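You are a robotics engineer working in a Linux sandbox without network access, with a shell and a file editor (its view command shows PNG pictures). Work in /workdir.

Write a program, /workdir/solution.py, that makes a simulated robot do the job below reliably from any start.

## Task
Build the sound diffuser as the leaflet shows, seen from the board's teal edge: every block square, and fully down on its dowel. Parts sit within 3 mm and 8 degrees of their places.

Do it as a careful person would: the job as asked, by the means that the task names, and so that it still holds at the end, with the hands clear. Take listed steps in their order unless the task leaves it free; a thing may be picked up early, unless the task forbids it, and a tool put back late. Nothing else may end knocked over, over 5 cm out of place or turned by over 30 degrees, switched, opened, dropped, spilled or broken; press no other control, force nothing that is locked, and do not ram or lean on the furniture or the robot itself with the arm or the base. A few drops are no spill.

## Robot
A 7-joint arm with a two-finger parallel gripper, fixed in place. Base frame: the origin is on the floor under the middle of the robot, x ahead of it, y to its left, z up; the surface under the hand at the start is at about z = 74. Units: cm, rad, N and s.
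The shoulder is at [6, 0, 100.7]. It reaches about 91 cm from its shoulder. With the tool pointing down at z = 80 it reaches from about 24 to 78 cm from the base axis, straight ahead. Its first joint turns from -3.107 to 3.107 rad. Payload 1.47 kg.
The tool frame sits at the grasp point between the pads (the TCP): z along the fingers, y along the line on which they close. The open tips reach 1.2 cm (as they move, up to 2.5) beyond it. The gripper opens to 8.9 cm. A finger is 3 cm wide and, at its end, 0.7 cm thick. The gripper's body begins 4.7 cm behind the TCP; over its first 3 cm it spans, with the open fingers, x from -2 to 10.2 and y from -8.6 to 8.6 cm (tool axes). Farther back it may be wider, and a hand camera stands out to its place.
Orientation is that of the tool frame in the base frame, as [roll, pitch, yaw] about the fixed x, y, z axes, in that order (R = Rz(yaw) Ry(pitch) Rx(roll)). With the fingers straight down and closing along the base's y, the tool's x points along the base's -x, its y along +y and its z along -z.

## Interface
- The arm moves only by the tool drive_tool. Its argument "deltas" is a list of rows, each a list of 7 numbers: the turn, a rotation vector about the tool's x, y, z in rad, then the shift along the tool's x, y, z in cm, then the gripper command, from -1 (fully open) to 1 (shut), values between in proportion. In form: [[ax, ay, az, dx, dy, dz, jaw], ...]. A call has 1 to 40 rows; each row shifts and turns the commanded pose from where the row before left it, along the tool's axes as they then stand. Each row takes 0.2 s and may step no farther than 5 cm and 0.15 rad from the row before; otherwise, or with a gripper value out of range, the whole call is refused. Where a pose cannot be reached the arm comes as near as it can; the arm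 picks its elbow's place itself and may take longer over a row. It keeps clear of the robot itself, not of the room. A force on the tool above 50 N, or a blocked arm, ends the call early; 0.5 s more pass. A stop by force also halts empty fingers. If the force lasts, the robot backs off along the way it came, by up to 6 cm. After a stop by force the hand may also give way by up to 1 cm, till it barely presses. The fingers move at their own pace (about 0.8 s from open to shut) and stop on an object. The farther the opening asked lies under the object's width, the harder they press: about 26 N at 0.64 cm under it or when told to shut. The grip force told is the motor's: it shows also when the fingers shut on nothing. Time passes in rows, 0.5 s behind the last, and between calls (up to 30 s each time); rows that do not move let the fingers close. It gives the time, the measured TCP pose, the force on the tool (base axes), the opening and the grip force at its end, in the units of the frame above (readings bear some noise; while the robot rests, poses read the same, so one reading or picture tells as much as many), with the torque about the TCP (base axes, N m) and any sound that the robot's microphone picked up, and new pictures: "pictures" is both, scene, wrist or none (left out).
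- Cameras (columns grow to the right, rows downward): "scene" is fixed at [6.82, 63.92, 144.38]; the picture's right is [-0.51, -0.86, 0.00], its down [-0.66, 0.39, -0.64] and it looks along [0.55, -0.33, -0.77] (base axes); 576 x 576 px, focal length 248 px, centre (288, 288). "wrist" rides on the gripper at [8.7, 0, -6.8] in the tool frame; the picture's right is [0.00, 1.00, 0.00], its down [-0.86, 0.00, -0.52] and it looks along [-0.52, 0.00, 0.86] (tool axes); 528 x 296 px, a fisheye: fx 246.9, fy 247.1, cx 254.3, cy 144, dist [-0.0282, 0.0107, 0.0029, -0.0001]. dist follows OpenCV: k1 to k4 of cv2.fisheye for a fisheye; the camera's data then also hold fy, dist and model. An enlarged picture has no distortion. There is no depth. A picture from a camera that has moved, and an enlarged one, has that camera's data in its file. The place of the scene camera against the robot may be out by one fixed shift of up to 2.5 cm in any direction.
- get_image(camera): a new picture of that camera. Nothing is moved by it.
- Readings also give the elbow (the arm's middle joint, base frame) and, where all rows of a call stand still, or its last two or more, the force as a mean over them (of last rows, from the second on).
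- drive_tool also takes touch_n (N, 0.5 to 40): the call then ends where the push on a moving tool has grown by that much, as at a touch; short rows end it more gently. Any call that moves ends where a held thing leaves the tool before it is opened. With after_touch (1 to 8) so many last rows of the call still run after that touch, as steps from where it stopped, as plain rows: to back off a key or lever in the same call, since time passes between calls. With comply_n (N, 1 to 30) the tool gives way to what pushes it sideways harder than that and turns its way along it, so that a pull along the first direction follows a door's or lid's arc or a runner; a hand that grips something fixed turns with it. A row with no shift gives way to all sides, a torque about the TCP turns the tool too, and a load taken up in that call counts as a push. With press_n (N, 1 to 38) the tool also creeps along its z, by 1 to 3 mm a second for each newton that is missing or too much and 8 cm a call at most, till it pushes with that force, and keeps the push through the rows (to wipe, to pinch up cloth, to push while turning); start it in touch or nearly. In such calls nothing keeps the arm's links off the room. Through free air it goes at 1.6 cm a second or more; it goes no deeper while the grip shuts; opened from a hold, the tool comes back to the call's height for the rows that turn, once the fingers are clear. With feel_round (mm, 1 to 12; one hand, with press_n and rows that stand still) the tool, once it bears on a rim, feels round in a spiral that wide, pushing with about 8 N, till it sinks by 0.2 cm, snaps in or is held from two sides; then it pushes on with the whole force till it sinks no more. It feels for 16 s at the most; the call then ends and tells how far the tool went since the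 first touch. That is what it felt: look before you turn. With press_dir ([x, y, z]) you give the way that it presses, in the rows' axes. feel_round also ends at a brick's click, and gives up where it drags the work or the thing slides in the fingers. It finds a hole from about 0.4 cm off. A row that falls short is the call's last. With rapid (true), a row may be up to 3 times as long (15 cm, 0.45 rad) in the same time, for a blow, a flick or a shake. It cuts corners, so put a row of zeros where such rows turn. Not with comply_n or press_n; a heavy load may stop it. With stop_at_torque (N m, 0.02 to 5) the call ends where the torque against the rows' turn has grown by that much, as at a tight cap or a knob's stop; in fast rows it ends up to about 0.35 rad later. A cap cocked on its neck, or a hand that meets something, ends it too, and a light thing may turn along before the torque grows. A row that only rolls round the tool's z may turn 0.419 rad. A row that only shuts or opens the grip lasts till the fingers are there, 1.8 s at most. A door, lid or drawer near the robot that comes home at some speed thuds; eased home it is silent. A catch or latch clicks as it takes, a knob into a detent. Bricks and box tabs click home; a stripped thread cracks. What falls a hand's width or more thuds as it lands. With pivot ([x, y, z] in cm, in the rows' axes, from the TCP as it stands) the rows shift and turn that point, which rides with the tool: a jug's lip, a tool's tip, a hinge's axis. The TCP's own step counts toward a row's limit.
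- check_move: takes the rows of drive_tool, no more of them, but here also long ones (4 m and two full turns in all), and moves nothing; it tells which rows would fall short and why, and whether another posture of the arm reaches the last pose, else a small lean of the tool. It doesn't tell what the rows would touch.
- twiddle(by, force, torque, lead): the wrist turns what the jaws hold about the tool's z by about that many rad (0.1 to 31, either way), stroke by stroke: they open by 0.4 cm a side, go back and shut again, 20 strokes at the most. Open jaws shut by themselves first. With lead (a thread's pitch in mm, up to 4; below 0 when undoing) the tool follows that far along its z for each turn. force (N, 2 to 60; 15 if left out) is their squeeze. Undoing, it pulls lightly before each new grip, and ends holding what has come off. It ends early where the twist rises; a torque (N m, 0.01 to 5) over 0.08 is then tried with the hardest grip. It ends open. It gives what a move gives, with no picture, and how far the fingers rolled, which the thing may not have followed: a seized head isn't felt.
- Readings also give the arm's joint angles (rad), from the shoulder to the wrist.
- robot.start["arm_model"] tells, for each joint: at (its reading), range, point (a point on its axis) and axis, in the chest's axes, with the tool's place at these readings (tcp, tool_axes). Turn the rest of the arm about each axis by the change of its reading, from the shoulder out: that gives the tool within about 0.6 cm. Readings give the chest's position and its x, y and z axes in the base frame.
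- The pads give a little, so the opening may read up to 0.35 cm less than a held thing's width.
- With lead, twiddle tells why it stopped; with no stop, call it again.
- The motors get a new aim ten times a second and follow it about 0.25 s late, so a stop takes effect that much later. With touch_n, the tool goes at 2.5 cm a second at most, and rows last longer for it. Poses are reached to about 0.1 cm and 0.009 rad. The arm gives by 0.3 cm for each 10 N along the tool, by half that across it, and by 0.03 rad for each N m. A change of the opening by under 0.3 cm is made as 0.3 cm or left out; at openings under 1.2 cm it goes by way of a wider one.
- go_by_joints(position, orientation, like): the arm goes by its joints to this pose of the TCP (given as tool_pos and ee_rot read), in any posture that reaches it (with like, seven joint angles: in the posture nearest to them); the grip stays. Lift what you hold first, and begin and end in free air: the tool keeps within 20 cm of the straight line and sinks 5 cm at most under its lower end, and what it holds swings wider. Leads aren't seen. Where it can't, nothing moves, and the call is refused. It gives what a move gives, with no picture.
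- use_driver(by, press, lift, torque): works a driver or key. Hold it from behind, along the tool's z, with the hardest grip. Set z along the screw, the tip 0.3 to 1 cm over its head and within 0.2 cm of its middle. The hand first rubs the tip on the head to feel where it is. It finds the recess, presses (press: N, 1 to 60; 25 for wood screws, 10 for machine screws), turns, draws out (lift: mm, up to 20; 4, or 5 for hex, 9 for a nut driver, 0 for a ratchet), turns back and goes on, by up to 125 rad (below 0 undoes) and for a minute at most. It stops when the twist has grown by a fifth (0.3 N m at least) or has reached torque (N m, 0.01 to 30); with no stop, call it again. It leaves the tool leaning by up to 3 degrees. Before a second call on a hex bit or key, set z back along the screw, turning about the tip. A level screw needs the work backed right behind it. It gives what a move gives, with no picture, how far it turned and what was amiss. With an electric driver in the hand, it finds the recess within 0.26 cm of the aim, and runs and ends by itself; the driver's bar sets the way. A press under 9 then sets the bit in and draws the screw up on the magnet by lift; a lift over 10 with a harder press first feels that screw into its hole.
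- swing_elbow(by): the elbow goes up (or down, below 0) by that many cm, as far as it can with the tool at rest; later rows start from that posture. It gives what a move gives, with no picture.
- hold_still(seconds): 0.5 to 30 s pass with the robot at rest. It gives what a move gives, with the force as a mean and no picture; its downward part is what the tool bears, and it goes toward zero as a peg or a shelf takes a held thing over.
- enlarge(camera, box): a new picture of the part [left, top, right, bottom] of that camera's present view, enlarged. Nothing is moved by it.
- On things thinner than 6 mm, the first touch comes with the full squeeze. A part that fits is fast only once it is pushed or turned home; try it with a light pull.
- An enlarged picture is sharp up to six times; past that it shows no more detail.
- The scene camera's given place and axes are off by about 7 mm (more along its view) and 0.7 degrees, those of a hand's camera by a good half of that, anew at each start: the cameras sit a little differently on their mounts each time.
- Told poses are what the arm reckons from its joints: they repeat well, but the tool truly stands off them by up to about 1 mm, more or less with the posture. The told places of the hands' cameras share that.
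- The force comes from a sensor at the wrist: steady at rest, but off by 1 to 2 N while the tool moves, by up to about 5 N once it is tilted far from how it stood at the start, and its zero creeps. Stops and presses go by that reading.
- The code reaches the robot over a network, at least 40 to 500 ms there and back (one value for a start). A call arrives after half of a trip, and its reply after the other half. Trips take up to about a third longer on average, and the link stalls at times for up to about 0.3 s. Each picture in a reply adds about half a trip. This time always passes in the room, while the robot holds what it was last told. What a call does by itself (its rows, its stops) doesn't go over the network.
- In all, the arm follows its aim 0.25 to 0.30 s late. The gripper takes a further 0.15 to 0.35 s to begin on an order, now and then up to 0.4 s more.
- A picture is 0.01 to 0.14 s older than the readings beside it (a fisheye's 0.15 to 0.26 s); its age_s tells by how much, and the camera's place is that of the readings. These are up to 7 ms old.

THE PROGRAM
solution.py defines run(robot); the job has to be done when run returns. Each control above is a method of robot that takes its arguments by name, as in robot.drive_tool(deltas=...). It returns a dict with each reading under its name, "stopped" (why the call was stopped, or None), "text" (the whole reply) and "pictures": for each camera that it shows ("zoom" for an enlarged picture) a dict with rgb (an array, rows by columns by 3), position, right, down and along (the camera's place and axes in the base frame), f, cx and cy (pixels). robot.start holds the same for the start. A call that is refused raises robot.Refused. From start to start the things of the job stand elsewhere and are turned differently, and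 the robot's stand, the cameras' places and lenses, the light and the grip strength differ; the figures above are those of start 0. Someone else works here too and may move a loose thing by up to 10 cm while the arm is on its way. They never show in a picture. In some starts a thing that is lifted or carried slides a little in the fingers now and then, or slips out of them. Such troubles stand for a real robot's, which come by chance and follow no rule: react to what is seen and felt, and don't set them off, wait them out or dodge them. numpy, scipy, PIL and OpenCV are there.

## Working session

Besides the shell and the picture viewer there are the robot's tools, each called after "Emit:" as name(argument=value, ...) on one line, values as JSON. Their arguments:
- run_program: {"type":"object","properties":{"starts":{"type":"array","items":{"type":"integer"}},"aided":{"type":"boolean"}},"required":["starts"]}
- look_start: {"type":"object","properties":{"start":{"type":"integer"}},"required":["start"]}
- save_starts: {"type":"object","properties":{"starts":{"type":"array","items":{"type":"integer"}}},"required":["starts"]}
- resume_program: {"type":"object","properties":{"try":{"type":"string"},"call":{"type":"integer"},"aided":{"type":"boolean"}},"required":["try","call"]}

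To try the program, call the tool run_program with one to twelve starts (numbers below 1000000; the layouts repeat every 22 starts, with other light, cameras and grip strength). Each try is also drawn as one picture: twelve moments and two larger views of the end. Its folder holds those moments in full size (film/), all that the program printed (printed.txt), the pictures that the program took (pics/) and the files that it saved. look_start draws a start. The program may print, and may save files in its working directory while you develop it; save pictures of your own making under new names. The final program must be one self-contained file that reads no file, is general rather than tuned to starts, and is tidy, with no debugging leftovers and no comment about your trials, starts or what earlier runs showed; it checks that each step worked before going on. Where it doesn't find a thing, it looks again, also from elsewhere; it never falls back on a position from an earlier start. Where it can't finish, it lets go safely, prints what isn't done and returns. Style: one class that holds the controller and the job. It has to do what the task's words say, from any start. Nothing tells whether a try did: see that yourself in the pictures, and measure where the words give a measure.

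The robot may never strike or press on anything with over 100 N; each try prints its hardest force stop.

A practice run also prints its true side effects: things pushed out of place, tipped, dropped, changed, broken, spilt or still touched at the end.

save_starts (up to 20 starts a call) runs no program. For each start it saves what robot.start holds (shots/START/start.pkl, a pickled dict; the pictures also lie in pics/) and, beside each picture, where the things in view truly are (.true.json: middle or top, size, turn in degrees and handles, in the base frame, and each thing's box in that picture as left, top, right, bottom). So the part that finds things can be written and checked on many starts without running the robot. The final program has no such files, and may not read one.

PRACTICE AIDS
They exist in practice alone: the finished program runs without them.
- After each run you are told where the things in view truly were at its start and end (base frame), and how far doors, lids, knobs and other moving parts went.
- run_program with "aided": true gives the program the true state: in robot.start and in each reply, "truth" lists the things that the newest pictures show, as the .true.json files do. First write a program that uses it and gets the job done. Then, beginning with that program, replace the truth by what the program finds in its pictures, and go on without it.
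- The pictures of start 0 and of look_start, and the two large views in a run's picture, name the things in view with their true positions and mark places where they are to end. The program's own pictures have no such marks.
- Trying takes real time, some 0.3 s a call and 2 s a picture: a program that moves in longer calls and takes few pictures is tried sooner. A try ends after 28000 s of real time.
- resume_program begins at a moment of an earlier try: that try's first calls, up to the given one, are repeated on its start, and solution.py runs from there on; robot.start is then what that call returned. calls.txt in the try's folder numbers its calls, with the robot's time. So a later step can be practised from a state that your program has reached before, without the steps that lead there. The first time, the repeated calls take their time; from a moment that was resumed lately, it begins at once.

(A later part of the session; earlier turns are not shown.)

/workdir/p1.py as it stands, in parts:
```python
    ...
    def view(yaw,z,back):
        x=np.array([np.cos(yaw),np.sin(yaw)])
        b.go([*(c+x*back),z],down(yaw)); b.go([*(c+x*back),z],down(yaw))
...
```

View /workdir/tmp/a.png

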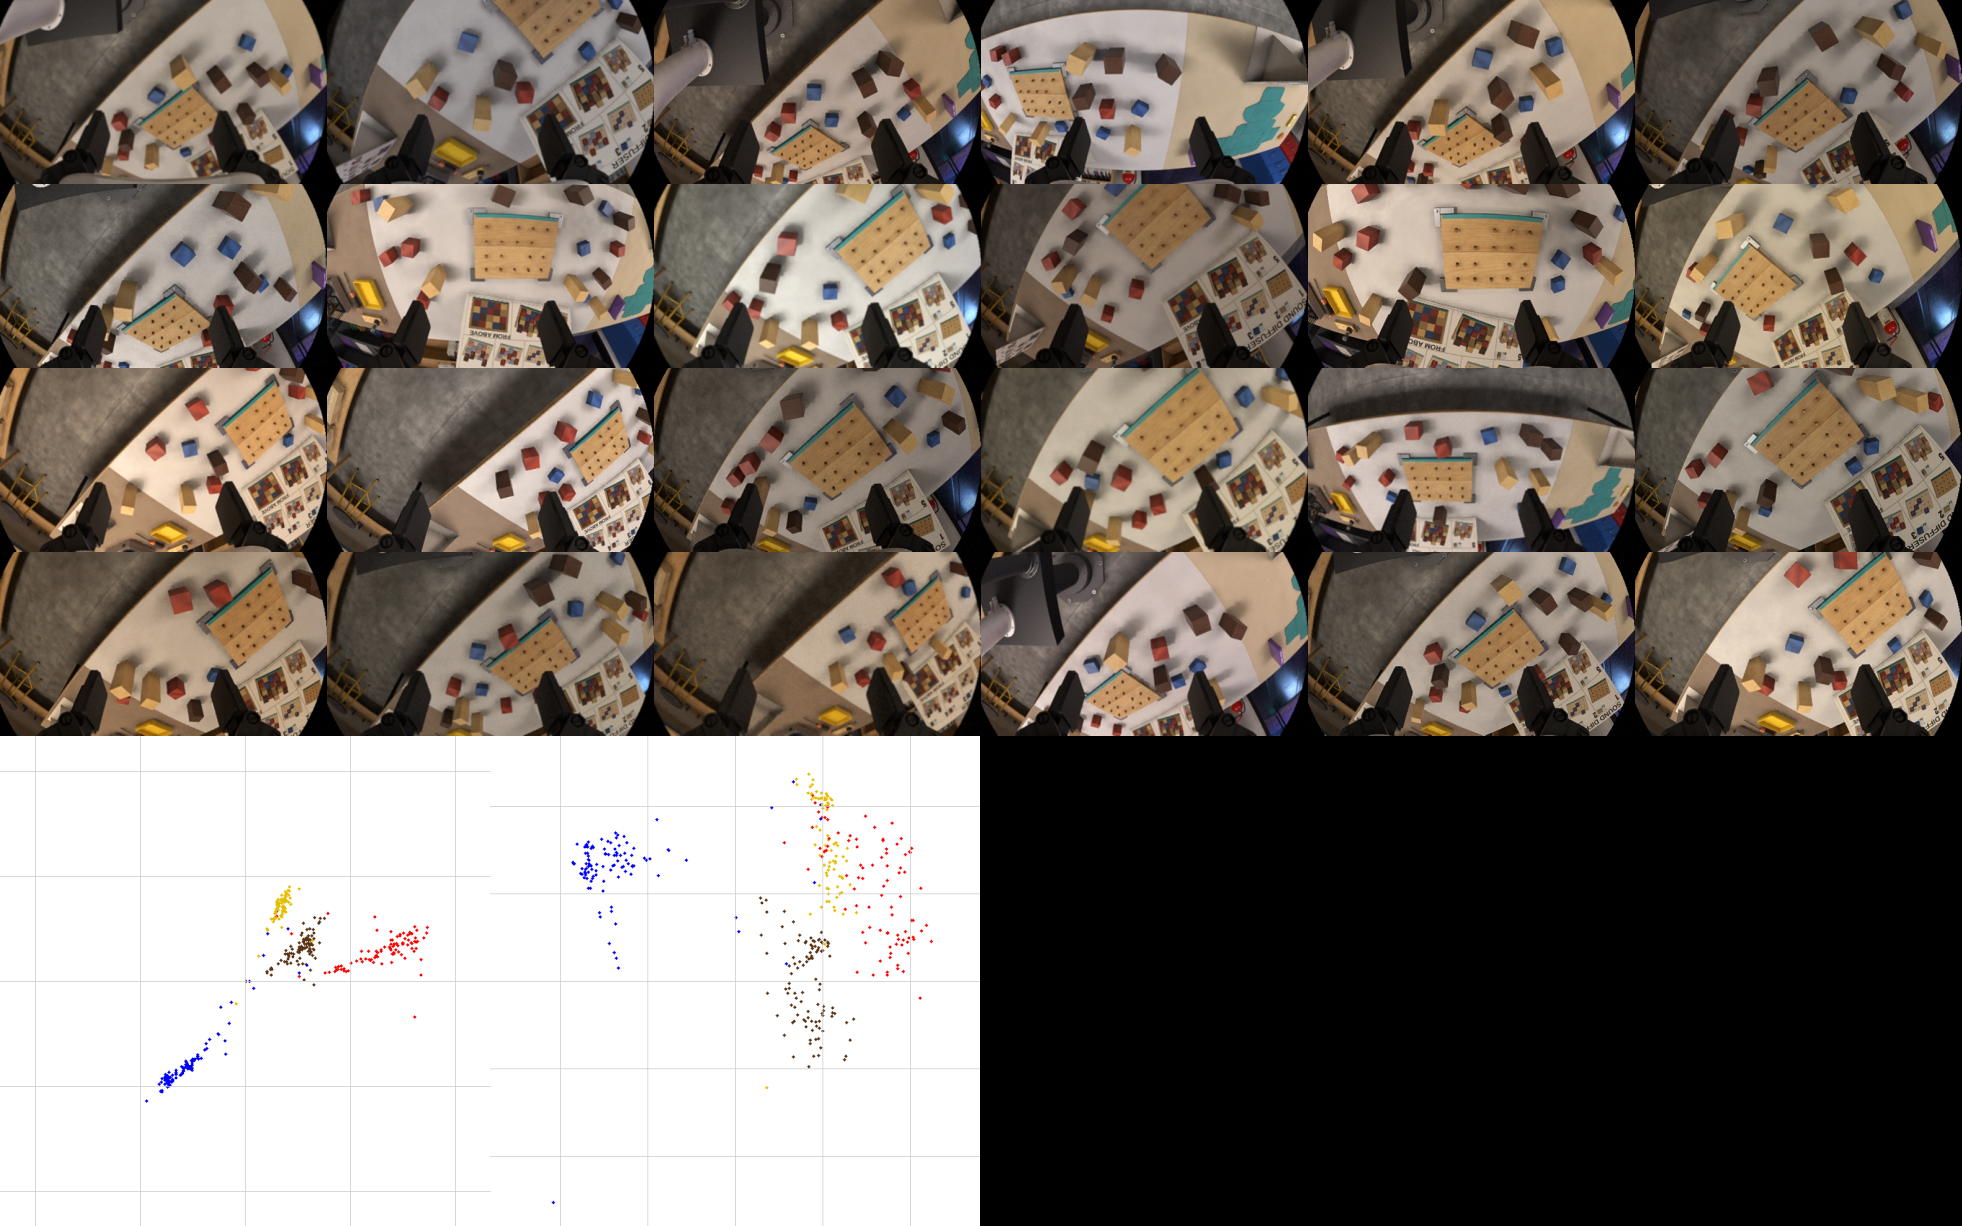

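```bash
mkdir -p /workdir/src; cd /workdir; cat > src/a_head.py <<'E'
"""Builds the sound diffuser: reads the leaflet, then sets each block on its dowel, lowest first.

Lengths are in cm and angles in rad, in the robot's base frame unless said otherwise.
A pose is a pair (position, rotation matrix).
"""
import itertools
from types import SimpleNamespace

import cv2
import numpy as np
from scipy.optimize import least_squares
from scipy.spatial.transform import Rotation

# The kit. The board's frame lies on its top, amid the dowels; y points away from the teal edge.
HEIGHT = {"blue": 2.54, "red": 5.08, "brown": 7.62, "tan": 10.16}  # in the order of the steps
SIDE, BEVEL = 4.0, 0.1
COLUMNS, ROWS, PITCH = 5, 4, 4.2
BOARD_HALF, BOARD_FAR, BOARD_NEAR, TEAL_INNER = 11.6, 9.55, -9.7, -8.76
BOARD_THICK, DOWEL_HEIGHT, DOWEL_RADIUS = 1.5, 1.2, 0.4

# The robot and its table.
TABLE_Z = 74.0
UP = np.array([0.0, 0.0, 1.0])
FULL_OPENING = 8.9


E
cat > src/b_geom.py <<'E'
# ---------------------------------------------------------------- geometry

def wrap(angle, period=2 * np.pi):
    return (angle + period / 2) % period - period / 2


def unit(v):
    return v / np.maximum(np.linalg.norm(v, axis=-1, keepdims=True), 1e-9)


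def turn(vector):
    return cv2.Rodrigues(np.asarray(vector, float))[0]


def spin(yaw):
    return turn([0.0, 0.0, yaw])


def heading(yaw):
    return np.array([np.cos(yaw), np.sin(yaw), 0.0])


def yaw_of(vector):
    return np.arctan2(vector[1], vector[0])


def hand_axes(yaw, tilt=0.0):
    """Fingers down with the camera toward yaw; tilt leans the fingers toward the camera's side."""
    return spin(yaw) @ np.diag([1.0, -1.0, -1.0]) @ turn([0.0, tilt, 0.0])


def hand_angles(axes):
    """The yaw and tilt that hand_axes takes."""
    yaw = yaw_of(axes[:, 1]) + np.pi / 2
    return yaw, np.arctan2(axes[:, 2] @ heading(yaw), -axes[2, 2])


def place(pose, points):
    return np.asarray(points) @ pose[1].T + pose[0]


def local(pose, points):
    return (np.asarray(points) - pose[0]) @ pose[1]


def compose(outer, inner):
    return place(outer, inner[0]), outer[1] @ inner[1]


def invert(pose):
    return -pose[0] @ pose[1], pose[1].T


def nudge(pose, change):
    """The pose shifted by change[:3] and turned by change[3:], in the axes it is given in."""
    return pose[0] + change[:3], turn(change[3:6]) @ pose[1]


def lattice(*axes):
    return np.stack(np.meshgrid(*axes, indexing="ij"), -1)


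def box_corners(low, high):
    return np.array(list(itertools.product(*zip(low, high))), float)


def box_distance(points, low, high):
    """Distance of points from a box along the axes; below 0 inside."""
    beyond = np.maximum(low - points, points - high)
    return np.linalg.norm(np.maximum(beyond, 0), axis=-1) + np.minimum(beyond.max(-1), 0)


def half_size(colour):
    return np.array([SIDE, SIDE, HEIGHT[colour]]) / 2


def cell_centre(cell):
    column, row = cell
    return np.array([(column - (COLUMNS - 1) / 2) * PITCH, (row - (ROWS - 1) / 2) * PITCH, 0.0])


def tip_reach(opening):
    """How far the fingertips stand beyond the TCP: the fingers swing on 5.5 cm links."""
    return np.sqrt(5.5 ** 2 - (opening / 2 - 0.9) ** 2) - 3.0


def finger_boxes(opening):
    """Boxes (low, high), in the tool's frame, round both fingers and their links."""
    y, z = opening / 2, tip_reach(opening)
    one = [([-1.5, y, z - 1.5], [1.5, y + 0.7, z]),
           ([-1.5, y, z - 4.2], [1.5, y + 1.3, z - 1.5]),
           ([-1.6, y + 0.4, z - 5.2], [1.6, y + 2.4, z - 3.6]),
           ([-1.6, y + 0.4, z - 7.1], [1.6, y + 3.5, z - 4.8])]
    other = [([lo[0], -hi[1], lo[2]], [hi[0], -lo[1], hi[2]]) for lo, hi in one]
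    return np.array(one + other)


E
cat > src/c_pics.py <<'E'
# ---------------------------------------------------------------- pictures

def project(view, points):
    """Pixel (column, row) of each point; far outside the picture for those behind the camera."""
    q = local(view.pose, points)
    ahead = np.maximum(q[..., 2], 1e-3)
    if view.dist is None:
        scale = 1 / ahead
    else:
        radius = np.maximum(np.hypot(q[..., 0], q[..., 1]), 1e-9)
        angle = np.arctan2(radius, ahead)
        scale = angle * np.polyval([*view.dist[::-1], 1.0], angle ** 2) / radius
    return q[..., :2] * scale[..., None] * view.focal + view.centre


def rays(view, pixels):
    """Unit directions through pixels."""
    q = (np.asarray(pixels, float) - view.centre) / view.focal
    if view.dist is not None:
        bent = np.maximum(np.linalg.norm(q, axis=-1), 1e-9)
        angle = bent
        for _ in range(5):
            angle = bent / np.polyval([*view.dist[::-1], 1.0], angle ** 2)
        q = q * (np.tan(np.minimum(angle, 1.5)) / bent)[..., None]
    return unit(np.concatenate([q, np.ones_like(q[..., :1])], -1)) @ view.pose[1].T


def sample(image, pixels):
    """The image's values at pixels (an array of rows by columns by 2); 0 outside of it."""
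    pixels = np.clip(pixels, -9, 9999).astype(np.float32)
    return cv2.remap(image, pixels[..., 0], pixels[..., 1], cv2.INTER_LINEAR)


def ramp(x, zero, one):
    return np.clip((x - zero) / (one - zero), 0, 1)


def band(x, low, high, soft):
    return ramp(x, low - soft, low + soft) * ramp(x, high + soft, high - soft)


def guess_white(rgb):
    """The colour of the brighter grey things among these pixels."""
    pixels = rgb.reshape(-1, 3).astype(np.float32)
    bright = pixels.mean(1)
    grey = pixels.min(1) > 0.7 * pixels.max(1)
    grey &= bright >= np.percentile(bright[grey], 65) if grey.any() else True
    return np.median(pixels[grey], 0) if grey.any() else np.full(3, 180.0)


def tones(rgb, white):
    """Hue (degrees), chroma and lightness from the logarithms of a colour, against white."""
    red, green, blue = np.moveaxis(np.log((rgb + 4.0) / (white + 4.0)).astype(np.float32), -1, 0)
    warm, yellow = red - green, green - blue
    return (np.degrees(np.arctan2(yellow, warm)), np.hypot(warm, yellow),
            np.maximum(red, np.maximum(green, blue)))


def colour_maps(rgb, white):
    """For each of the kit's colours, how well each pixel fits it (0 to 1)."""
    hue, chroma, light = tones(rgb, white)
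    return {
        "blue": band(hue, -158, -100, 8) * ramp(chroma, 0.08, 0.2),
        "red": band(hue, -12, 22, 4) * ramp(chroma + 0.25 * light, 0.08, 0.2),
        "brown": (band(hue, 12, 52, 5) * band(chroma, 0.1, 0.55, 0.04) * ramp(light, -0.35, -0.6)),
        "tan": band(hue, 52, 80, 5) * ramp(chroma, 0.24, 0.32) * ramp(light, -1.5, -1.2),
        "teal": band(hue % 360, 150, 200, 10) * ramp(chroma, 0.08, 0.3),
    }


def unseen(view, points, boxes):
    """Which points lie outside the picture, behind the hand or behind one of the boxes."""
    hidden = sample(view.usable, project(view, points)[None])[0] < 0.99
    for pose, half in boxes:
        eye = local(pose, view.pose[0])
        step = local(pose, points) - eye
        step = np.where(np.abs(step) < 1e-9, 1e-9, step)
        first, second = (-half - eye) / step, (half - eye) / step
        enter, leave = np.minimum(first, second).max(1), np.maximum(first, second).min(1)
        hidden |= (enter < leave) & (enter < 0.99) & (leave > 0)
    return hidden


def find_edges(view, image, points, tangents, reach, signs=None):
    """Searches across each projected edge point, reach cm either way, for a step in the image.

    With signs, only a step of that sign counts (toward the tangent's right, in the picture).
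    Returns the steps' pixels, the search directions, the steps' heights and their offsets.
    """
    pixels = project(view, points)
    across = unit(project(view, points + 0.05 * tangents) - pixels) @ [[0, 1], [-1, 0]]
    span = max(reach * view.focal[0] / np.linalg.norm(points - view.pose[0], axis=1).mean(), 2.0)
    offsets = np.arange(-np.ceil(span) - 1.5, np.ceil(span) + 1.6, 0.5)
    profile = sample(image, pixels[:, None] + across[:, None] * offsets[:, None])
    slope = profile[:, 4:] - profile[:, :-4]
    offsets = offsets[2:-2]
    step = np.linalg.norm(slope, axis=-1) if signs is None else slope * signs[:, None]
    peaks = (step[:, 1:-1] > step[:, :-2]) & (step[:, 1:-1] >= step[:, 2:])
    merit = peaks * np.sqrt(np.maximum(step[:, 1:-1], 0)) / (1 + (offsets[1:-1] / span) ** 2)
    index, best = np.arange(len(points)), merit.argmax(1) + 1
    before, at, after = (step[index, best + k] for k in (-1, 0, 1))
    bend = np.minimum(before - 2 * at + after, -1e-6)
    offset = offsets[best] + np.clip(0.25 * (before - after) / bend, -0.5, 0.5)
    return pixels + across * offset[:, None], across, at * (merit.max(1) > 0), offset


E
cat > src/d_board.py <<'E'
# ---------------------------------------------------------------- the board

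def table_map(centre, radius, step):
    """A square of points on the table."""
    line = np.arange(-radius, radius + step / 2, step)
    return lattice(centre[0] + line, centre[1] + line, [TABLE_Z])[:, :, 0]


def spot_board(view, centre):
    """The board's rough pose, as a wooden rectangle with a teal edge, or None."""
    step = 0.6
    ground = table_map(centre, 80, step) + BOARD_THICK * UP
    pixels = project(view, ground)
    wood, teal = (sample(view.colours[name], pixels) for name in ("tan", "teal"))
    teal = cv2.dilate(teal, np.ones((2, 2)))
    patch = table_map([0, 0], 30 * step, step)
    best, found = 0.5, None
    for yaw in np.radians(np.arange(0, 360, 4)):
        x, y, _ = np.moveaxis(patch @ spin(yaw), -1, 0)
        beyond = np.maximum(np.abs(x) - BOARD_HALF, np.maximum(y - BOARD_FAR, TEAL_INNER - y))
        inside, round_it = beyond < 0, (beyond > 0) & (beyond < 2)
        stripe = (np.abs(x) < BOARD_HALF) & (y > BOARD_NEAR) & (y < TEAL_INNER)
        wooden = cv2.filter2D(wood, -1, inside / inside.sum() - round_it / round_it.sum())
        score = wooden * np.sqrt(np.maximum(cv2.filter2D(teal, -1, stripe / stripe.sum()), 0))
        if score.max() > best:
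            best = score.max()
            found = ground[np.unravel_index(score.argmax(), score.shape)], spin(yaw)
    return found


def board_marks(view, board, reach, boxes):
    """Measures the outline of the board's top: points on the board, pixels and directions."""
    x, inset = BOARD_HALF, BOARD_HALF - 0.8
    lines = [((x, TEAL_INNER), (x, BOARD_FAR), 0), ((x, BOARD_FAR), (-x, BOARD_FAR), 0),
             ((-x, BOARD_FAR), (-x, TEAL_INNER), 0), ((-inset, TEAL_INNER), (inset, TEAL_INNER), 1)]
    rgb = view.smooth / view.white * 200
    images = [rgb[..., 0] - rgb[..., 2], rgb[..., 0] - rgb[..., 1]]
    eye, marks = local(board, view.pose[0]), []
    for start, end, striped in lines:
        start, end = np.array([*start, 0.0]), np.array([*end, 0.0])
        points, tangent = np.linspace(start, end, 42)[1:-1], unit(end - start)
        if not striped and (eye - start) @ np.cross(tangent, UP) > 0:
            continue  # the side's wood, not the top's, would make this outline
        points = points[~unseen(view, place(board, points), boxes)]
        if len(points):
            pixels, across, step, _ = find_edges(view, images[striped].astype(np.float32),
                                                 place(board, points), board[1] @ tangent, reach,
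                                                 -np.ones(len(points)))
            marks.append(np.hstack([points, pixels, across])[step > 6])
    return np.vstack(marks) if marks else np.zeros((0, 7))


def mark_errors(view, pose, marks):
    """How many pixels each mark lies from the edge point that it belongs to."""
    return ((project(view, place(pose, marks[:, :3])) - marks[:, 3:5]) * marks[:, 5:7]).sum(1)


E
cat > t_board.py <<'E'
import pickle,time
exec(''.join(open(f'src/{n}.py').read() for n in ('a_head','b_geom','c_pics','d_board')))
ims=[]
for s in range(24):
    d=pickle.load(open(f'shots/{s}/start.pkl','rb')); p=d['pictures']['wrist']
    v=SimpleNamespace(rgb=p['rgb'],pose=(p['position'],np.column_stack([p['right'],p['down'],p['along']])),focal=np.array([p['f'],p['fy']]),centre=np.array([p['cx'],p['cy']])-.5,dist=p['dist'])
    v.white=guess_white(v.rgb); v.smooth=cv2.GaussianBlur(v.rgb.astype('f'),(0,0),.7); v.colours=colour_maps(v.smooth,v.white); v.usable=np.ones(v.rgb.shape[:2],'f')
    t=time.time(); b=spot_board(v,[30,20]); 
    print(s,None if b is None else (b[0].round(1),np.degrees(yaw_of(b[1][:,0])).round(), len(board_marks(v,b,1.,[]))),round(time.time()-t,1),end='; ')
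E
python3 t_board.py
```

```text
0 (array([45.4, 40.8, 75.5]), np.float64(-44.0), 116) 0.4; 1 None 0.4; 2 (array([46.6, 34.2, 75.5]), np.float64(-44.0), 120) 0.4; 3 (array([56.2,  2.4, 75.5]), np.float64(-88.0), 119) 0.4; 4 (array([42.4, 37.2, 75.5]), np.float64(-44.0), 115) 0.4; 5 (array([52.6, 33.6, 75.5]), np.float64(-44.0), 120) 0.4; 6 (array([56.8, 30. , 75.5]), np.float64(-44.0), 120) 0.4; 7 (array([50.8,  6. , 75.5]), np.float64(-92.0), 160) 0.4; 8 (array([49.6, 29.4, 75.5]), np.float64(-44.0), 160) 0.4; 9 (array([38.8, 40.8, 75.5]), np.float64(-44.0), 134) 0.4; 10 (array([51.4, 16.2, 75.5]), np.float64(-88.0), 159) 0.4; 11 (array([49.6, 30.6, 75.5]), np.float64(-44.0), 120) 0.4; 12 (array([49.6, 37.2, 75.5]), np.float64(-44.0), 120) 0.4; 13 (array([53.8, 27.6, 75.5]), np.float64(-44.0), 120) 0.4; 14 (array([49.6, 44.4, 75.5]), np.float64(-44.0), 160) 0.4; 15 (array([38.8, 40.8, 75.5]), np.float64(-44.0), 160) 0.4; 16 (array([61.6, -9. , 75.5]), np.float64(-92.0), 160) 0.4; 17 (array([42.4, 36.6, 75.5]), np.float64(-44.0), 160) 0.4; 18 (array([49.6, 36.6, 75.5]), np.float64(-44.0), 160) 0.4; 19 (array([46.6, 40.2, 75.5]), np.float64(-44.0), 151) 0.4; 20 (array([44.8, 40.2, 75.5]), np.float64(-44.0), 120) 0.4; 21 (array([38.8, 40.8, 75.5]), np.float64(-44.0), 119) 0.4; 22 (array([45.4, 40.2, 75.5]), np.float64(-44.0), 120) 0.4; 23 (array([31.6, 48. , 75.5]), np.float64(-44.0), 160) 0.4; 
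```

```bash
cd /workdir; cat > src/k_class.py <<'E'
class Diffuser:
    """The controller and the job."""

    def __init__(self, robot):
        self.robot = robot
        self.reading = self.pose = None
        self.note(robot.start)
        self.shoulder = np.add(robot.start["chest position"], robot.start["arm_model"]["point"][1])
        self.opening = FULL_OPENING
        self.mount = np.zeros(6)
        self.sag = np.zeros(3)
        self.white = None
        self.board = None

    def note(self, reading):
        self.reading = reading
        self.pose = (np.array(reading["tool_pos"], float),
                     Rotation.from_euler("xyz", reading["ee_rot"]).as_matrix())
        return reading

    def drive(self, poses, **options):
        jaw = float(np.clip(1 - 2 * self.opening / FULL_OPENING, -1, 1))
        rows = []
        for before, after in zip([self.pose] + poses, poses):
            shift, axes = compose(invert(before), after)
            rows.append([*Rotation.from_matrix(axes).as_rotvec().tolist(), *shift.tolist(), jaw])
        for first in range(0, len(rows), 40):
            if self.note(self.robot.drive_tool(deltas=rows[first:first + 40], **options))["stopped"]:
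                return False
        return True

    def polar(self, pose):
        offset = pose[0] - self.shoulder
        yaw, tilt = hand_angles(pose[1])
        return np.array([np.hypot(*offset[:2]), yaw_of(offset), pose[0][2], wrap(yaw - yaw_of(offset)), tilt])

    def posed(self, radius, bearing, z, twist=0.0, tilt=0.0):
        position = self.shoulder + radius * heading(bearing)
        return np.array([*position[:2], z]), hand_axes(bearing + twist, tilt)

    def arc(self, start, end):
        a, b = self.polar(start), self.polar(end)
        d = b - a
        length = np.linalg.norm([d[0], d[1] * max(a[0], b[0]), d[2]])
        count = int(max(length / 3.5, np.hypot(d[1] + d[3], d[4]) / 0.13)) + 1
        return [self.posed(*(a + d * k / count)) for k in range(1, count + 1)]

    def travel(self, pose):
        return self.drive(self.arc(self.pose, pose))

    def unfold(self):
        bearing = self.polar(self.pose)[1]
        position, axes = self.posed(46, bearing, 108, 0, 0.6)
        self.note(self.robot.go_by_joints(position=position.tolist(),
                                          orientation=Rotation.from_matrix(axes).as_euler("xyz").tolist(),
                                          like=[float(bearing), -0.3, 0, 2.0, 0, 0.7, 0]))

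    def look(self, box=None):
        if box is None:
            picture = self.robot.get_image(camera="wrist")["pictures"]["wrist"]
        else:
            picture = self.robot.enlarge(camera="wrist", box=[float(v) for v in box])["pictures"]["zoom"]
        return self.view_of(picture)

    def view_of(self, picture):
        axes = np.column_stack([picture["right"], picture["down"], picture["along"]])
        view = SimpleNamespace(
            rgb=picture["rgb"], hand=self.pose, dist=picture.get("dist"), opening=self.reading["width"],
            told=(np.array(picture["position"], float), Rotation.from_matrix(axes).as_matrix()),
            focal=np.array([picture["f"], picture.get("fy", picture["f"])]),
            centre=np.array([picture["cx"], picture["cy"]]) - 0.5)
        view.pose = view.told
        view.smooth = cv2.GaussianBlur(view.rgb.astype(np.float32), (0, 0), 0.7)
        view.white = guess_white(view.rgb)
        view.colours = colour_maps(view.smooth, view.white)
        return view


E
cat > p4.py <<'E'
import pickle
def run(robot):
    d=Diffuser(robot); log=[]
    def L(tag,box=None):
        v=d.look(box); log.append(dict(tag=tag,rgb=v.rgb,hand=v.hand,dist=v.dist,opening=v.opening,told=v.told,focal=v.focal,centre=v.centre,q=d.reading['joint angles'])); return v
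    def go(p):
        ok=d.travel(p); e=np.linalg.norm(d.pose[0]-p[0])
        if not ok or e>.3: print('short',e,d.reading['stopped'],d.reading['joint angles'])
    d.unfold(); go(d.posed(46,.55,108,0,.6))
    b=spot_board(L('spot'),d.posed(50,.55,0)[0]); az=yaw_of(b[0]-d.shoulder); r=np.hypot(*(b[0]-d.shoulder)[:2]); Z=[114,4,394,284]
    for k in (-.75,-.25,.25,.75):
        go(d.posed(50,az+k,108,0,.65)); L('survey')
    for k in (.3,0,-.3):
        go(d.posed(r-6,az+k,108,-k*1.2,.85)); L('leaf'); L('leafz',Z)
    for tw,z,tilt,back in ((0,100,.5,-3),(0,91,0,0),(1.57,91,0,1),(2.6,100,0,4),(1.57,100,.4,-2),(-1.57,91,0,1),(-2.6,100,0,4)):
        go((np.array([*(b[0]+back*heading(az+tw))[:2],z]),hand_axes(az+tw,tilt))); L('cal',Z)
        if z<95: L('calf')
    s=robot.start['pictures']['scene']
    if abs(s['position'][2]-127.69)<.1:
        d.opening=5.5
        p=np.array([28,38,100.]); 
        for yaw in (-1.,-.5,1.05,2.6):
            go((p,hand_axes(yaw))); q=p+[0,0,9]-s['position']; u=s['f']*(q@s['right'])/(q@s['along'])+288; v=s['f']*(q@s['down'])/(q@s['along'])+288
            z=robot.enlarge(camera='scene',box=[max(0,u-110),max(0,v-110),min(576,u+110),v+110])['pictures']['zoom']; log.append(dict(z,tag='hand',hand=d.pose))
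    pickle.dump(log,open('log.pkl','wb'))
E
cat src/{a_head,b_geom,c_pics,d_board,k_class}.py p4.py > solution.py
```

```text
(no output)
```

Emit:
run_program(starts=[1,6,10,14,16,20])

```text
start 1: the program ran to its end; ended at 56 s after 45 calls; force stops 0; side effects: none; picture: runs/007_start1/film.png
truly, at the start (base frame, cm): medium diffuser block middle [12.2, 54.5, 77.8], turned 47.0 degrees; short diffuser block middle [43.7, 59.6, 75.3], turned -42.0 degrees; tall diffuser block middle [-8.6, 69.4, 79.1], turned 154.0 degrees; low diffuser block middle [56.3, 41.6, 76.5], turned 90.0 degrees; medium diffuser block middle [31.9, 73.3, 77.8], turned -23.0 degrees; low diffuser block middle [58.2, 18.2, 76.5], turned -130.0 degrees; tall diffuser block middle [60.8, 30.4, 79.1], turned 171.0 degrees; medium diffuser block middle [50.3, 35.6, 77.8], turned -110.0 degrees; short diffuser block middle [43.1, 27.2, 75.3], turned 71.0 degrees; medium diffuser block middle [14.6, 62.1, 77.8], turned 70.0 degrees; low diffuser block middle [20.8, 37.9, 76.5], turned -83.0 degrees; short diffuser block middle [26.7, 68.0, 75.3], turned -125.0 degrees; tall diffuser block middle [50.6, 16.0, 79.1], turned 25.0 degrees; tall diffuser block middle [8.7, 73.5, 79.1], turned -180.0 degrees; low diffuser block middle [1.7, 54.7, 76.5], turned -144.0 degrees; short diffuser block middle [8.6, 44.0, 75.3], turned 3.0 degrees
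truly, at the end (base frame, cm): medium diffuser block middle [12.2, 54.5, 77.8], turned 47.0 degrees; short diffuser block middle [43.7, 59.6, 75.3], turned -42.0 degrees; tall diffuser block middle [-8.6, 69.4, 79.1], turned 154.0 degrees; low diffuser block middle [56.3, 41.6, 76.5], turned 90.0 degrees; medium diffuser block middle [31.9, 73.3, 77.8], turned -23.0 degrees; low diffuser block middle [58.2, 18.2, 76.5], turned -130.0 degrees; tall diffuser block middle [60.8, 30.4, 79.1], turned 171.0 degrees; medium diffuser block middle [50.3, 35.6, 77.8], turned -110.0 degrees; short diffuser block middle [43.1, 27.2, 75.3], turned 71.0 degrees; medium diffuser block middle [14.6, 62.1, 77.8], turned 70.0 degrees; low diffuser block middle [20.8, 37.9, 76.5], turned -83.0 degrees; short diffuser block middle [26.7, 68.0, 75.3], turned -125.0 degrees; tall diffuser block middle [50.6, 16.0, 79.1], turned 25.0 degrees; tall diffuser block middle [8.7, 73.5, 79.1], turned -180.0 degrees; low diffuser block middle [1.7, 54.7, 76.5], turned -144.0 degrees; short diffuser block middle [8.6, 44.0, 75.3], turned 3.0 degrees

start 6: the program ran to its end; ended at 41 s after 37 calls; force stops 0; side effects: none; picture: runs/007_start6/film.png
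truly, at the start (base frame, cm): medium diffuser block middle [18.6, 40.7, 77.8], turned 66.0 degrees; short diffuser block middle [39.1, 57.4, 75.3], turned -130.0 degrees; tall diffuser block middle [53.1, 48.7, 79.1], turned 68.0 degrees; low diffuser block middle [64.8, -6.7, 76.5], turned -121.0 degrees; medium diffuser block middle [35.2, 49.4, 77.8], turned -26.0 degrees; low diffuser block middle [81.4, -1.8, 76.5], turned -152.0 degrees; tall diffuser block middle [49.4, 11.9, 79.1], turned 73.0 degrees; medium diffuser block middle [63.2, 8.8, 77.8], turned 130.0 degrees; short diffuser block middle [88.3, 10.5, 75.3], turned 114.0 degrees; medium diffuser block middle [40.0, 67.4, 77.8], turned 72.0 degrees; low diffuser block middle [89.9, 1.6, 76.5], turned 157.0 degrees; short diffuser block middle [30.7, 32.2, 75.3], turned 52.0 degrees; tall diffuser block middle [40.7, 19.3, 79.1], turned 173.0 degrees; tall diffuser block middle [12.8, 49.3, 79.1], turned 170.0 degrees; low diffuser block middle [45.6, 45.4, 76.5], turned 88.0 degrees; short diffuser block middle [28.6, 43.3, 75.3], turned 65.0 degrees
truly, at the end (base frame, cm): medium diffuser block middle [18.6, 40.7, 77.8], turned 66.0 degrees; short diffuser block middle [39.1, 57.4, 75.3], turned -130.0 degrees; tall diffuser block middle [53.1, 48.7, 79.1], turned 68.0 degrees; low diffuser block middle [64.8, -6.7, 76.5], turned -121.0 degrees; medium diffuser block middle [35.2, 49.4, 77.8], turned -26.0 degrees; low diffuser block middle [81.4, -1.8, 76.5], turned -152.0 degrees; tall diffuser block middle [49.4, 11.9, 79.1], turned 73.0 degrees; medium diffuser block middle [63.2, 8.8, 77.8], turned 130.0 degrees; short diffuser block middle [88.3, 10.5, 75.3], turned 114.0 degrees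; medium diffuser block middle [40.0, 67.4, 77.8], turned 72.0 degrees; low diffuser block middle [89.9, 1.6, 76.5], turned 157.0 degrees; short diffuser block middle [30.7, 32.2, 75.3], turned 52.0 degrees; tall diffuser block middle [40.7, 19.3, 79.1], turned 173.0 degrees; tall diffuser block middle [12.8, 49.3, 79.1], turned 170.0 degrees; low diffuser block middle [45.6, 45.4, 76.5], turned 88.0 degrees; short diffuser block middle [28.6, 43.3, 75.3], turned 65.0 degrees

start 10: the program ran to its end; ended at 47 s after 37 calls; force stops 0; side effects: none; picture: runs/007_start10/film.png
truly, at the start (base frame, cm): medium diffuser block middle [32.7, 29.6, 77.8], turned 126.0 degrees; short diffuser block middle [34.4, 57.4, 75.3], turned -15.0 degrees; tall diffuser block middle [52.4, 54.5, 79.1], turned 117.0 degrees; low diffuser block middle [50.1, -26.7, 76.5], turned -35.0 degrees; medium diffuser block middle [33.9, 18.9, 77.8], turned -19.0 degrees; low diffuser block middle [33.4, -12.7, 76.5], turned 112.0 degrees; tall diffuser block middle [41.8, -26.1, 79.1], turned -34.0 degrees; medium diffuser block middle [57.3, -3.5, 77.8], turned -142.0 degrees; short diffuser block middle [31.9, -1.5, 75.3], turned 171.0 degrees; medium diffuser block middle [40.1, 39.2, 77.8], turned 60.0 degrees; low diffuser block middle [44.9, -14.3, 76.5], turned -115.0 degrees; short diffuser block middle [59.8, 37.1, 75.3], turned 111.0 degrees; tall diffuser block middle [66.6, -20.0, 79.1], turned -23.0 degrees; tall diffuser block middle [77.2, 38.5, 79.1], turned 53.0 degrees; low diffuser block middle [48.5, 46.0, 76.5], turned 31.0 degrees; short diffuser block middle [51.6, 35.3, 75.3], turned 66.0 degrees
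truly, at the end (base frame, cm): medium diffuser block middle [32.7, 29.6, 77.8], turned 126.0 degrees; short diffuser block middle [34.4, 57.4, 75.3], turned -15.0 degrees; tall diffuser block middle [52.4, 54.5, 79.1], turned 117.0 degrees; low diffuser block middle [50.1, -26.7, 76.5], turned -35.0 degrees; medium diffuser block middle [33.9, 18.9, 77.8], turned -19.0 degrees; low diffuser block middle [33.4, -12.7, 76.5], turned 112.0 degrees; tall diffuser block middle [41.8, -26.1, 79.1], turned -34.0 degrees; medium diffuser block middle [57.3, -3.5, 77.8], turned -142.0 degrees; short diffuser block middle [31.9, -1.5, 75.3], turned 171.0 degrees; medium diffuser block middle [40.1, 39.2, 77.8], turned 60.0 degrees; low diffuser block middle [44.9, -14.3, 76.5], turned -115.0 degrees; short diffuser block middle [59.8, 37.1, 75.3], turned 111.0 degrees; tall diffuser block middle [66.6, -20.0, 79.1], turned -23.0 degrees; tall diffuser block middle [77.2, 38.5, 79.1], turned 53.0 degrees; low diffuser block middle [48.5, 46.0, 76.5], turned 31.0 degrees; short diffuser block middle [51.6, 35.3, 75.3], turned 66.0 degrees
short 0.3968789568777671 None [-0.532, -0.351, 0.119, 2.349, 0.115, 0.499, -0.091]

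start 14: the program ran to its end; ended at 55 s after 37 calls; force stops 0; side effects: none; picture: runs/007_start14/film.png
truly, at the start (base frame, cm): medium diffuser block middle [35.1, 79.1, 77.8], turned 130.0 degrees; short diffuser block middle [11.8, 58.2, 75.3], turned 66.0 degrees; tall diffuser block middle [40.6, 57.2, 79.1], turned -130.0 degrees; low diffuser block middle [50.7, 18.5, 76.5], turned 20.0 degrees; medium diffuser block middle [24.1, 48.0, 77.8], turned -140.0 degrees; low diffuser block middle [43.5, 26.0, 76.5], turned -41.0 degrees; tall diffuser block middle [73.6, 21.7, 79.1], turned -35.0 degrees; medium diffuser block middle [74.9, 29.7, 77.8], turned -150.0 degrees; short diffuser block middle [67.5, 35.2, 75.3], turned 168.0 degrees; medium diffuser block middle [35.0, 32.0, 77.8], turned -170.0 degrees; low diffuser block middle [71.0, 3.5, 76.5], turned 83.0 degrees; short diffuser block middle [42.4, 74.1, 75.3], turned 29.0 degrees; tall diffuser block middle [59.1, 20.3, 79.1], turned 11.0 degrees; tall diffuser block middle [27.7, 66.1, 79.1], turned -8.0 degrees; low diffuser block middle [19.7, 69.4, 76.5], turned 98.0 degrees; short diffuser block middle [31.8, 56.3, 75.3], turned 54.0 degrees
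truly, at the end (base frame, cm): medium diffuser block middle [35.1, 79.1, 77.8], turned 130.0 degrees; short diffuser block middle [11.8, 58.2, 75.3], turned 66.0 degrees; tall diffuser block middle [40.6, 57.2, 79.1], turned -130.0 degrees; low diffuser block middle [50.7, 18.5, 76.5], turned 20.0 degrees; medium diffuser block middle [24.1, 48.0, 77.8], turned -140.0 degrees; low diffuser block middle [43.5, 26.0, 76.5], turned -41.0 degrees; tall diffuser block middle [73.6, 21.7, 79.1], turned -35.0 degrees; medium diffuser block middle [74.9, 29.7, 77.8], turned -150.0 degrees; short diffuser block middle [67.5, 35.2, 75.3], turned 168.0 degrees; medium diffuser block middle [35.0, 32.0, 77.8], turned -170.0 degrees; low diffuser block middle [71.0, 3.5, 76.5], turned 83.0 degrees; short diffuser block middle [42.4, 74.1, 75.3], turned 29.0 degrees; tall diffuser block middle [59.1, 20.3, 79.1], turned 11.0 degrees; tall diffuser block middle [27.7, 66.1, 79.1], turned -8.0 degrees; low diffuser block middle [19.7, 69.4, 76.5], turned 98.0 degrees; short diffuser block middle [31.8, 56.3, 75.3], turned 54.0 degrees

start 16: the program ran to its end; ended at 46 s after 37 calls; force stops 0; side effects: none; picture: runs/007_start16/film.png
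truly, at the start (base frame, cm): medium diffuser block middle [81.8, 33.8, 77.8], turned -91.0 degrees; short diffuser block middle [43.8, 7.1, 75.3], turned 108.0 degrees; tall diffuser block middle [54.0, 12.4, 79.1], turned -122.0 degrees; low diffuser block middle [48.6, -46.4, 76.5], turned -30.0 degrees; medium diffuser block middle [42.1, 18.8, 77.8], turned 83.0 degrees; low diffuser block middle [58.5, -28.0, 76.5], turned -148.0 degrees; tall diffuser block middle [46.7, -36.2, 79.1], turned 9.0 degrees; medium diffuser block middle [76.8, -9.9, 77.8], turned 18.0 degrees; short diffuser block middle [69.7, -30.3, 75.3], turned 61.0 degrees; medium diffuser block middle [46.5, 27.2, 77.8], turned -85.0 degrees; low diffuser block middle [41.2, -14.0, 76.5], turned 179.0 degrees; short diffuser block middle [75.7, 24.4, 75.3], turned 98.0 degrees; tall diffuser block middle [43.8, -28.6, 79.1], turned 80.0 degrees; tall diffuser block middle [58.3, 25.4, 79.1], turned -176.0 degrees; low diffuser block middle [46.7, -5.9, 76.5], turned -164.0 degrees; short diffuser block middle [65.2, 29.8, 75.3], turned -135.0 degrees
truly, at the end (base frame, cm): medium diffuser block middle [81.8, 33.8, 77.8], turned -91.0 degrees; short diffuser block middle [43.8, 7.1, 75.3], turned 108.0 degrees; tall diffuser block middle [54.0, 12.4, 79.1], turned -122.0 degrees; low diffuser block middle [48.6, -46.4, 76.5], turned -30.0 degrees; medium diffuser block middle [42.1, 18.8, 77.8], turned 83.0 degrees; low diffuser block middle [58.5, -28.0, 76.5], turned -148.0 degrees; tall diffuser block middle [46.7, -36.2, 79.1], turned 9.0 degrees; medium diffuser block middle [76.8, -9.9, 77.8], turned 18.0 degrees; short diffuser block middle [69.7, -30.3, 75.3], turned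 61.0 degrees; medium diffuser block middle [46.5, 27.2, 77.8], turned -85.0 degrees; low diffuser block middle [41.2, -14.0, 76.5], turned 179.0 degrees; short diffuser block middle [75.7, 24.4, 75.3], turned 98.0 degrees; tall diffuser block middle [43.8, -28.6, 79.1], turned 80.0 degrees; tall diffuser block middle [58.3, 25.4, 79.1], turned -176.0 degrees; low diffuser block middle [46.7, -5.9, 76.5], turned -164.0 degrees; short diffuser block middle [65.2, 29.8, 75.3], turned -135.0 degrees

start 20: the program ran to its end; ended at 51 s after 37 calls; force stops 0; side effects: none; picture: runs/007_start20/film.png
truly, at the start (base frame, cm): medium diffuser block middle [16.2, 49.8, 77.8], turned 9.0 degrees; short diffuser block middle [33.2, 61.3, 75.3], turned -74.0 degrees; tall diffuser block middle [56.0, 50.1, 79.1], turned -9.0 degrees; low diffuser block middle [54.5, 21.1, 76.5], turned 166.0 degrees; medium diffuser block middle [7.8, 52.8, 77.8], turned -150.0 degrees; low diffuser block middle [34.4, 22.9, 76.5], turned -140.0 degrees; tall diffuser block middle [66.6, 9.4, 79.1], turned -143.0 degrees; medium diffuser block middle [67.8, 37.2, 77.8], turned 63.0 degrees; short diffuser block middle [52.9, 11.6, 75.3], turned -58.0 degrees; medium diffuser block middle [25.7, 50.8, 77.8], turned 12.0 degrees; low diffuser block middle [72.6, 27.6, 76.5], turned -62.0 degrees; short diffuser block middle [36.8, 29.9, 75.3], turned 120.0 degrees; tall diffuser block middle [63.0, 28.7, 79.1], turned -170.0 degrees; tall diffuser block middle [36.2, 77.9, 79.1], turned 167.0 degrees; low diffuser block middle [13.1, 71.3, 76.5], turned 122.0 degrees; short diffuser block middle [26.2, 71.4, 75.3], turned -64.0 degrees
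truly, at the end (base frame, cm): medium diffuser block middle [16.2, 49.8, 77.8], turned 9.0 degrees; short diffuser block middle [33.2, 61.3, 75.3], turned -74.0 degrees; tall diffuser block middle [56.0, 50.1, 79.1], turned -9.0 degrees; low diffuser block middle [54.5, 21.1, 76.5], turned 166.0 degrees; medium diffuser block middle [7.8, 52.8, 77.8], turned -150.0 degrees; low diffuser block middle [34.4, 22.9, 76.5], turned -140.0 degrees; tall diffuser block middle [66.6, 9.4, 79.1], turned -143.0 degrees; medium diffuser block middle [67.8, 37.2, 77.8], turned 63.0 degrees; short diffuser block middle [52.9, 11.6, 75.3], turned -58.0 degrees; medium diffuser block middle [25.7, 50.8, 77.8], turned 12.0 degrees; low diffuser block middle [72.6, 27.6, 76.5], turned -62.0 degrees; short diffuser block middle [36.8, 29.9, 75.3], turned 120.0 degrees; tall diffuser block middle [63.0, 28.7, 79.1], turned -170.0 degrees; tall diffuser block middle [36.2, 77.9, 79.1], turned 167.0 degrees; low diffuser block middle [13.1, 71.3, 76.5], turned 122.0 degrees; short diffuser block middle [26.2, 71.4, 75.3], turned -64.0 degrees
```

```bash
cd /workdir
cat > lm2.py <<'E'
import sys,cv2,numpy as np,pickle
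rows=[]
for s in (6,14):
    L=pickle.load(open(f'runs/007_start{s}/log.pkl','rb'))
    rows.append(np.hstack([cv2.resize(v['rgb'],(480,269),interpolation=cv2.INTER_AREA) for v in L if v['tag']=='survey']))
    rows.append(np.hstack([cv2.resize(v['rgb'],(320,320),interpolation=cv2.INTER_AREA) for v in [v for v in L if v['tag']=='leafz']+[v for v in L if v['tag']=='cal'][1:4]]))
cv2.imwrite('tmp/a.png',np.vstack(rows)[...,::-1])
E
python3 lm2.py
```

```text
(no output)
```

View /workdir/tmp/a.png

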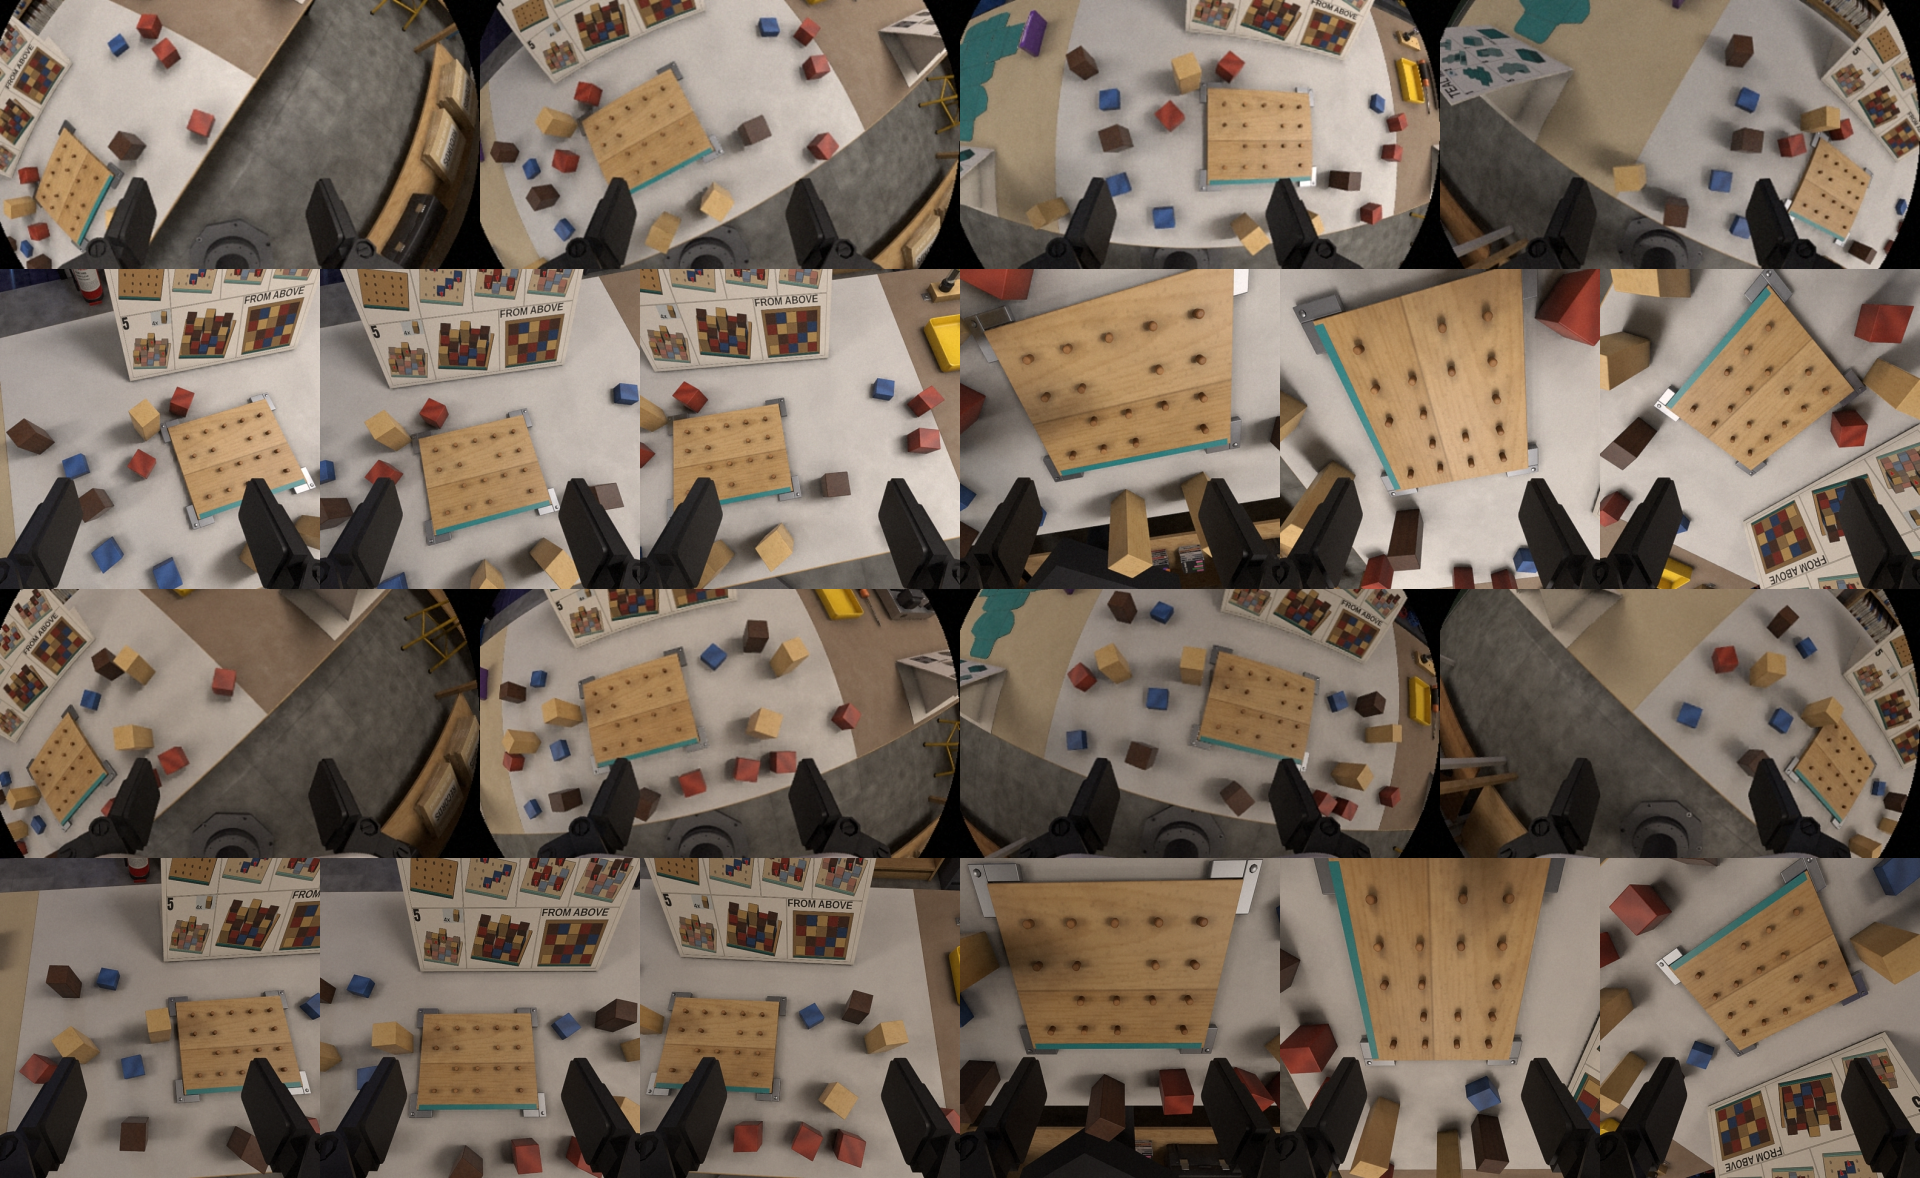

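```bash
cd /workdir; cat > t_hand.py <<'E'
import pickle
exec(''.join(open(f'src/{n}.py').read() for n in ('a_head','b_geom','c_pics')))
L=[v for v in pickle.load(open('runs/007_start1/log.pkl','rb')) if v['tag']=='hand']
ims=[]
for z in L:
    v=SimpleNamespace(pose=(z['position'],np.column_stack([z['right'],z['down'],z['along']])),focal=np.array([z['f']]*2),centre=np.array([z['cx'],z['cy']])-.5,dist=None)
    k=1.5; a=cv2.resize((255*(z['rgb']/255.)**.7).astype('u1'),None,fx=k,fy=k)
    B=list(finger_boxes(5.5))+[([-2.2,-5,-8],[2.2,5,-4.7]),([-3.9,-5.5,-15],[3.9,5.5,-7.5]),([7,-1.6,-9.5],[10.2,1.6,-4.7]),([-6.5,-3,-17],[-3,3,-9])]
    for i,(lo,hi) in enumerate(B):
        c=(project(v,place(z['hand'],box_corners(lo,hi)))*k).astype(int)
        for m in range(8):
            for n in (1,2,4):
                if m&n==0: cv2.line(a,tuple(c[m]),tuple(c[m|n]),(0,255,0) if i<8 else [(255,255,0),(0,255,255),(255,0,0),(255,0,255)][i-8],1)
    ims.append(a)
cv2.imwrite('tmp/a.png',np.vstack([np.hstack(ims[:2]),np.hstack(ims[2:])])[...,::-1])
E
python3 t_hand.py
```

```text
(no output)
```

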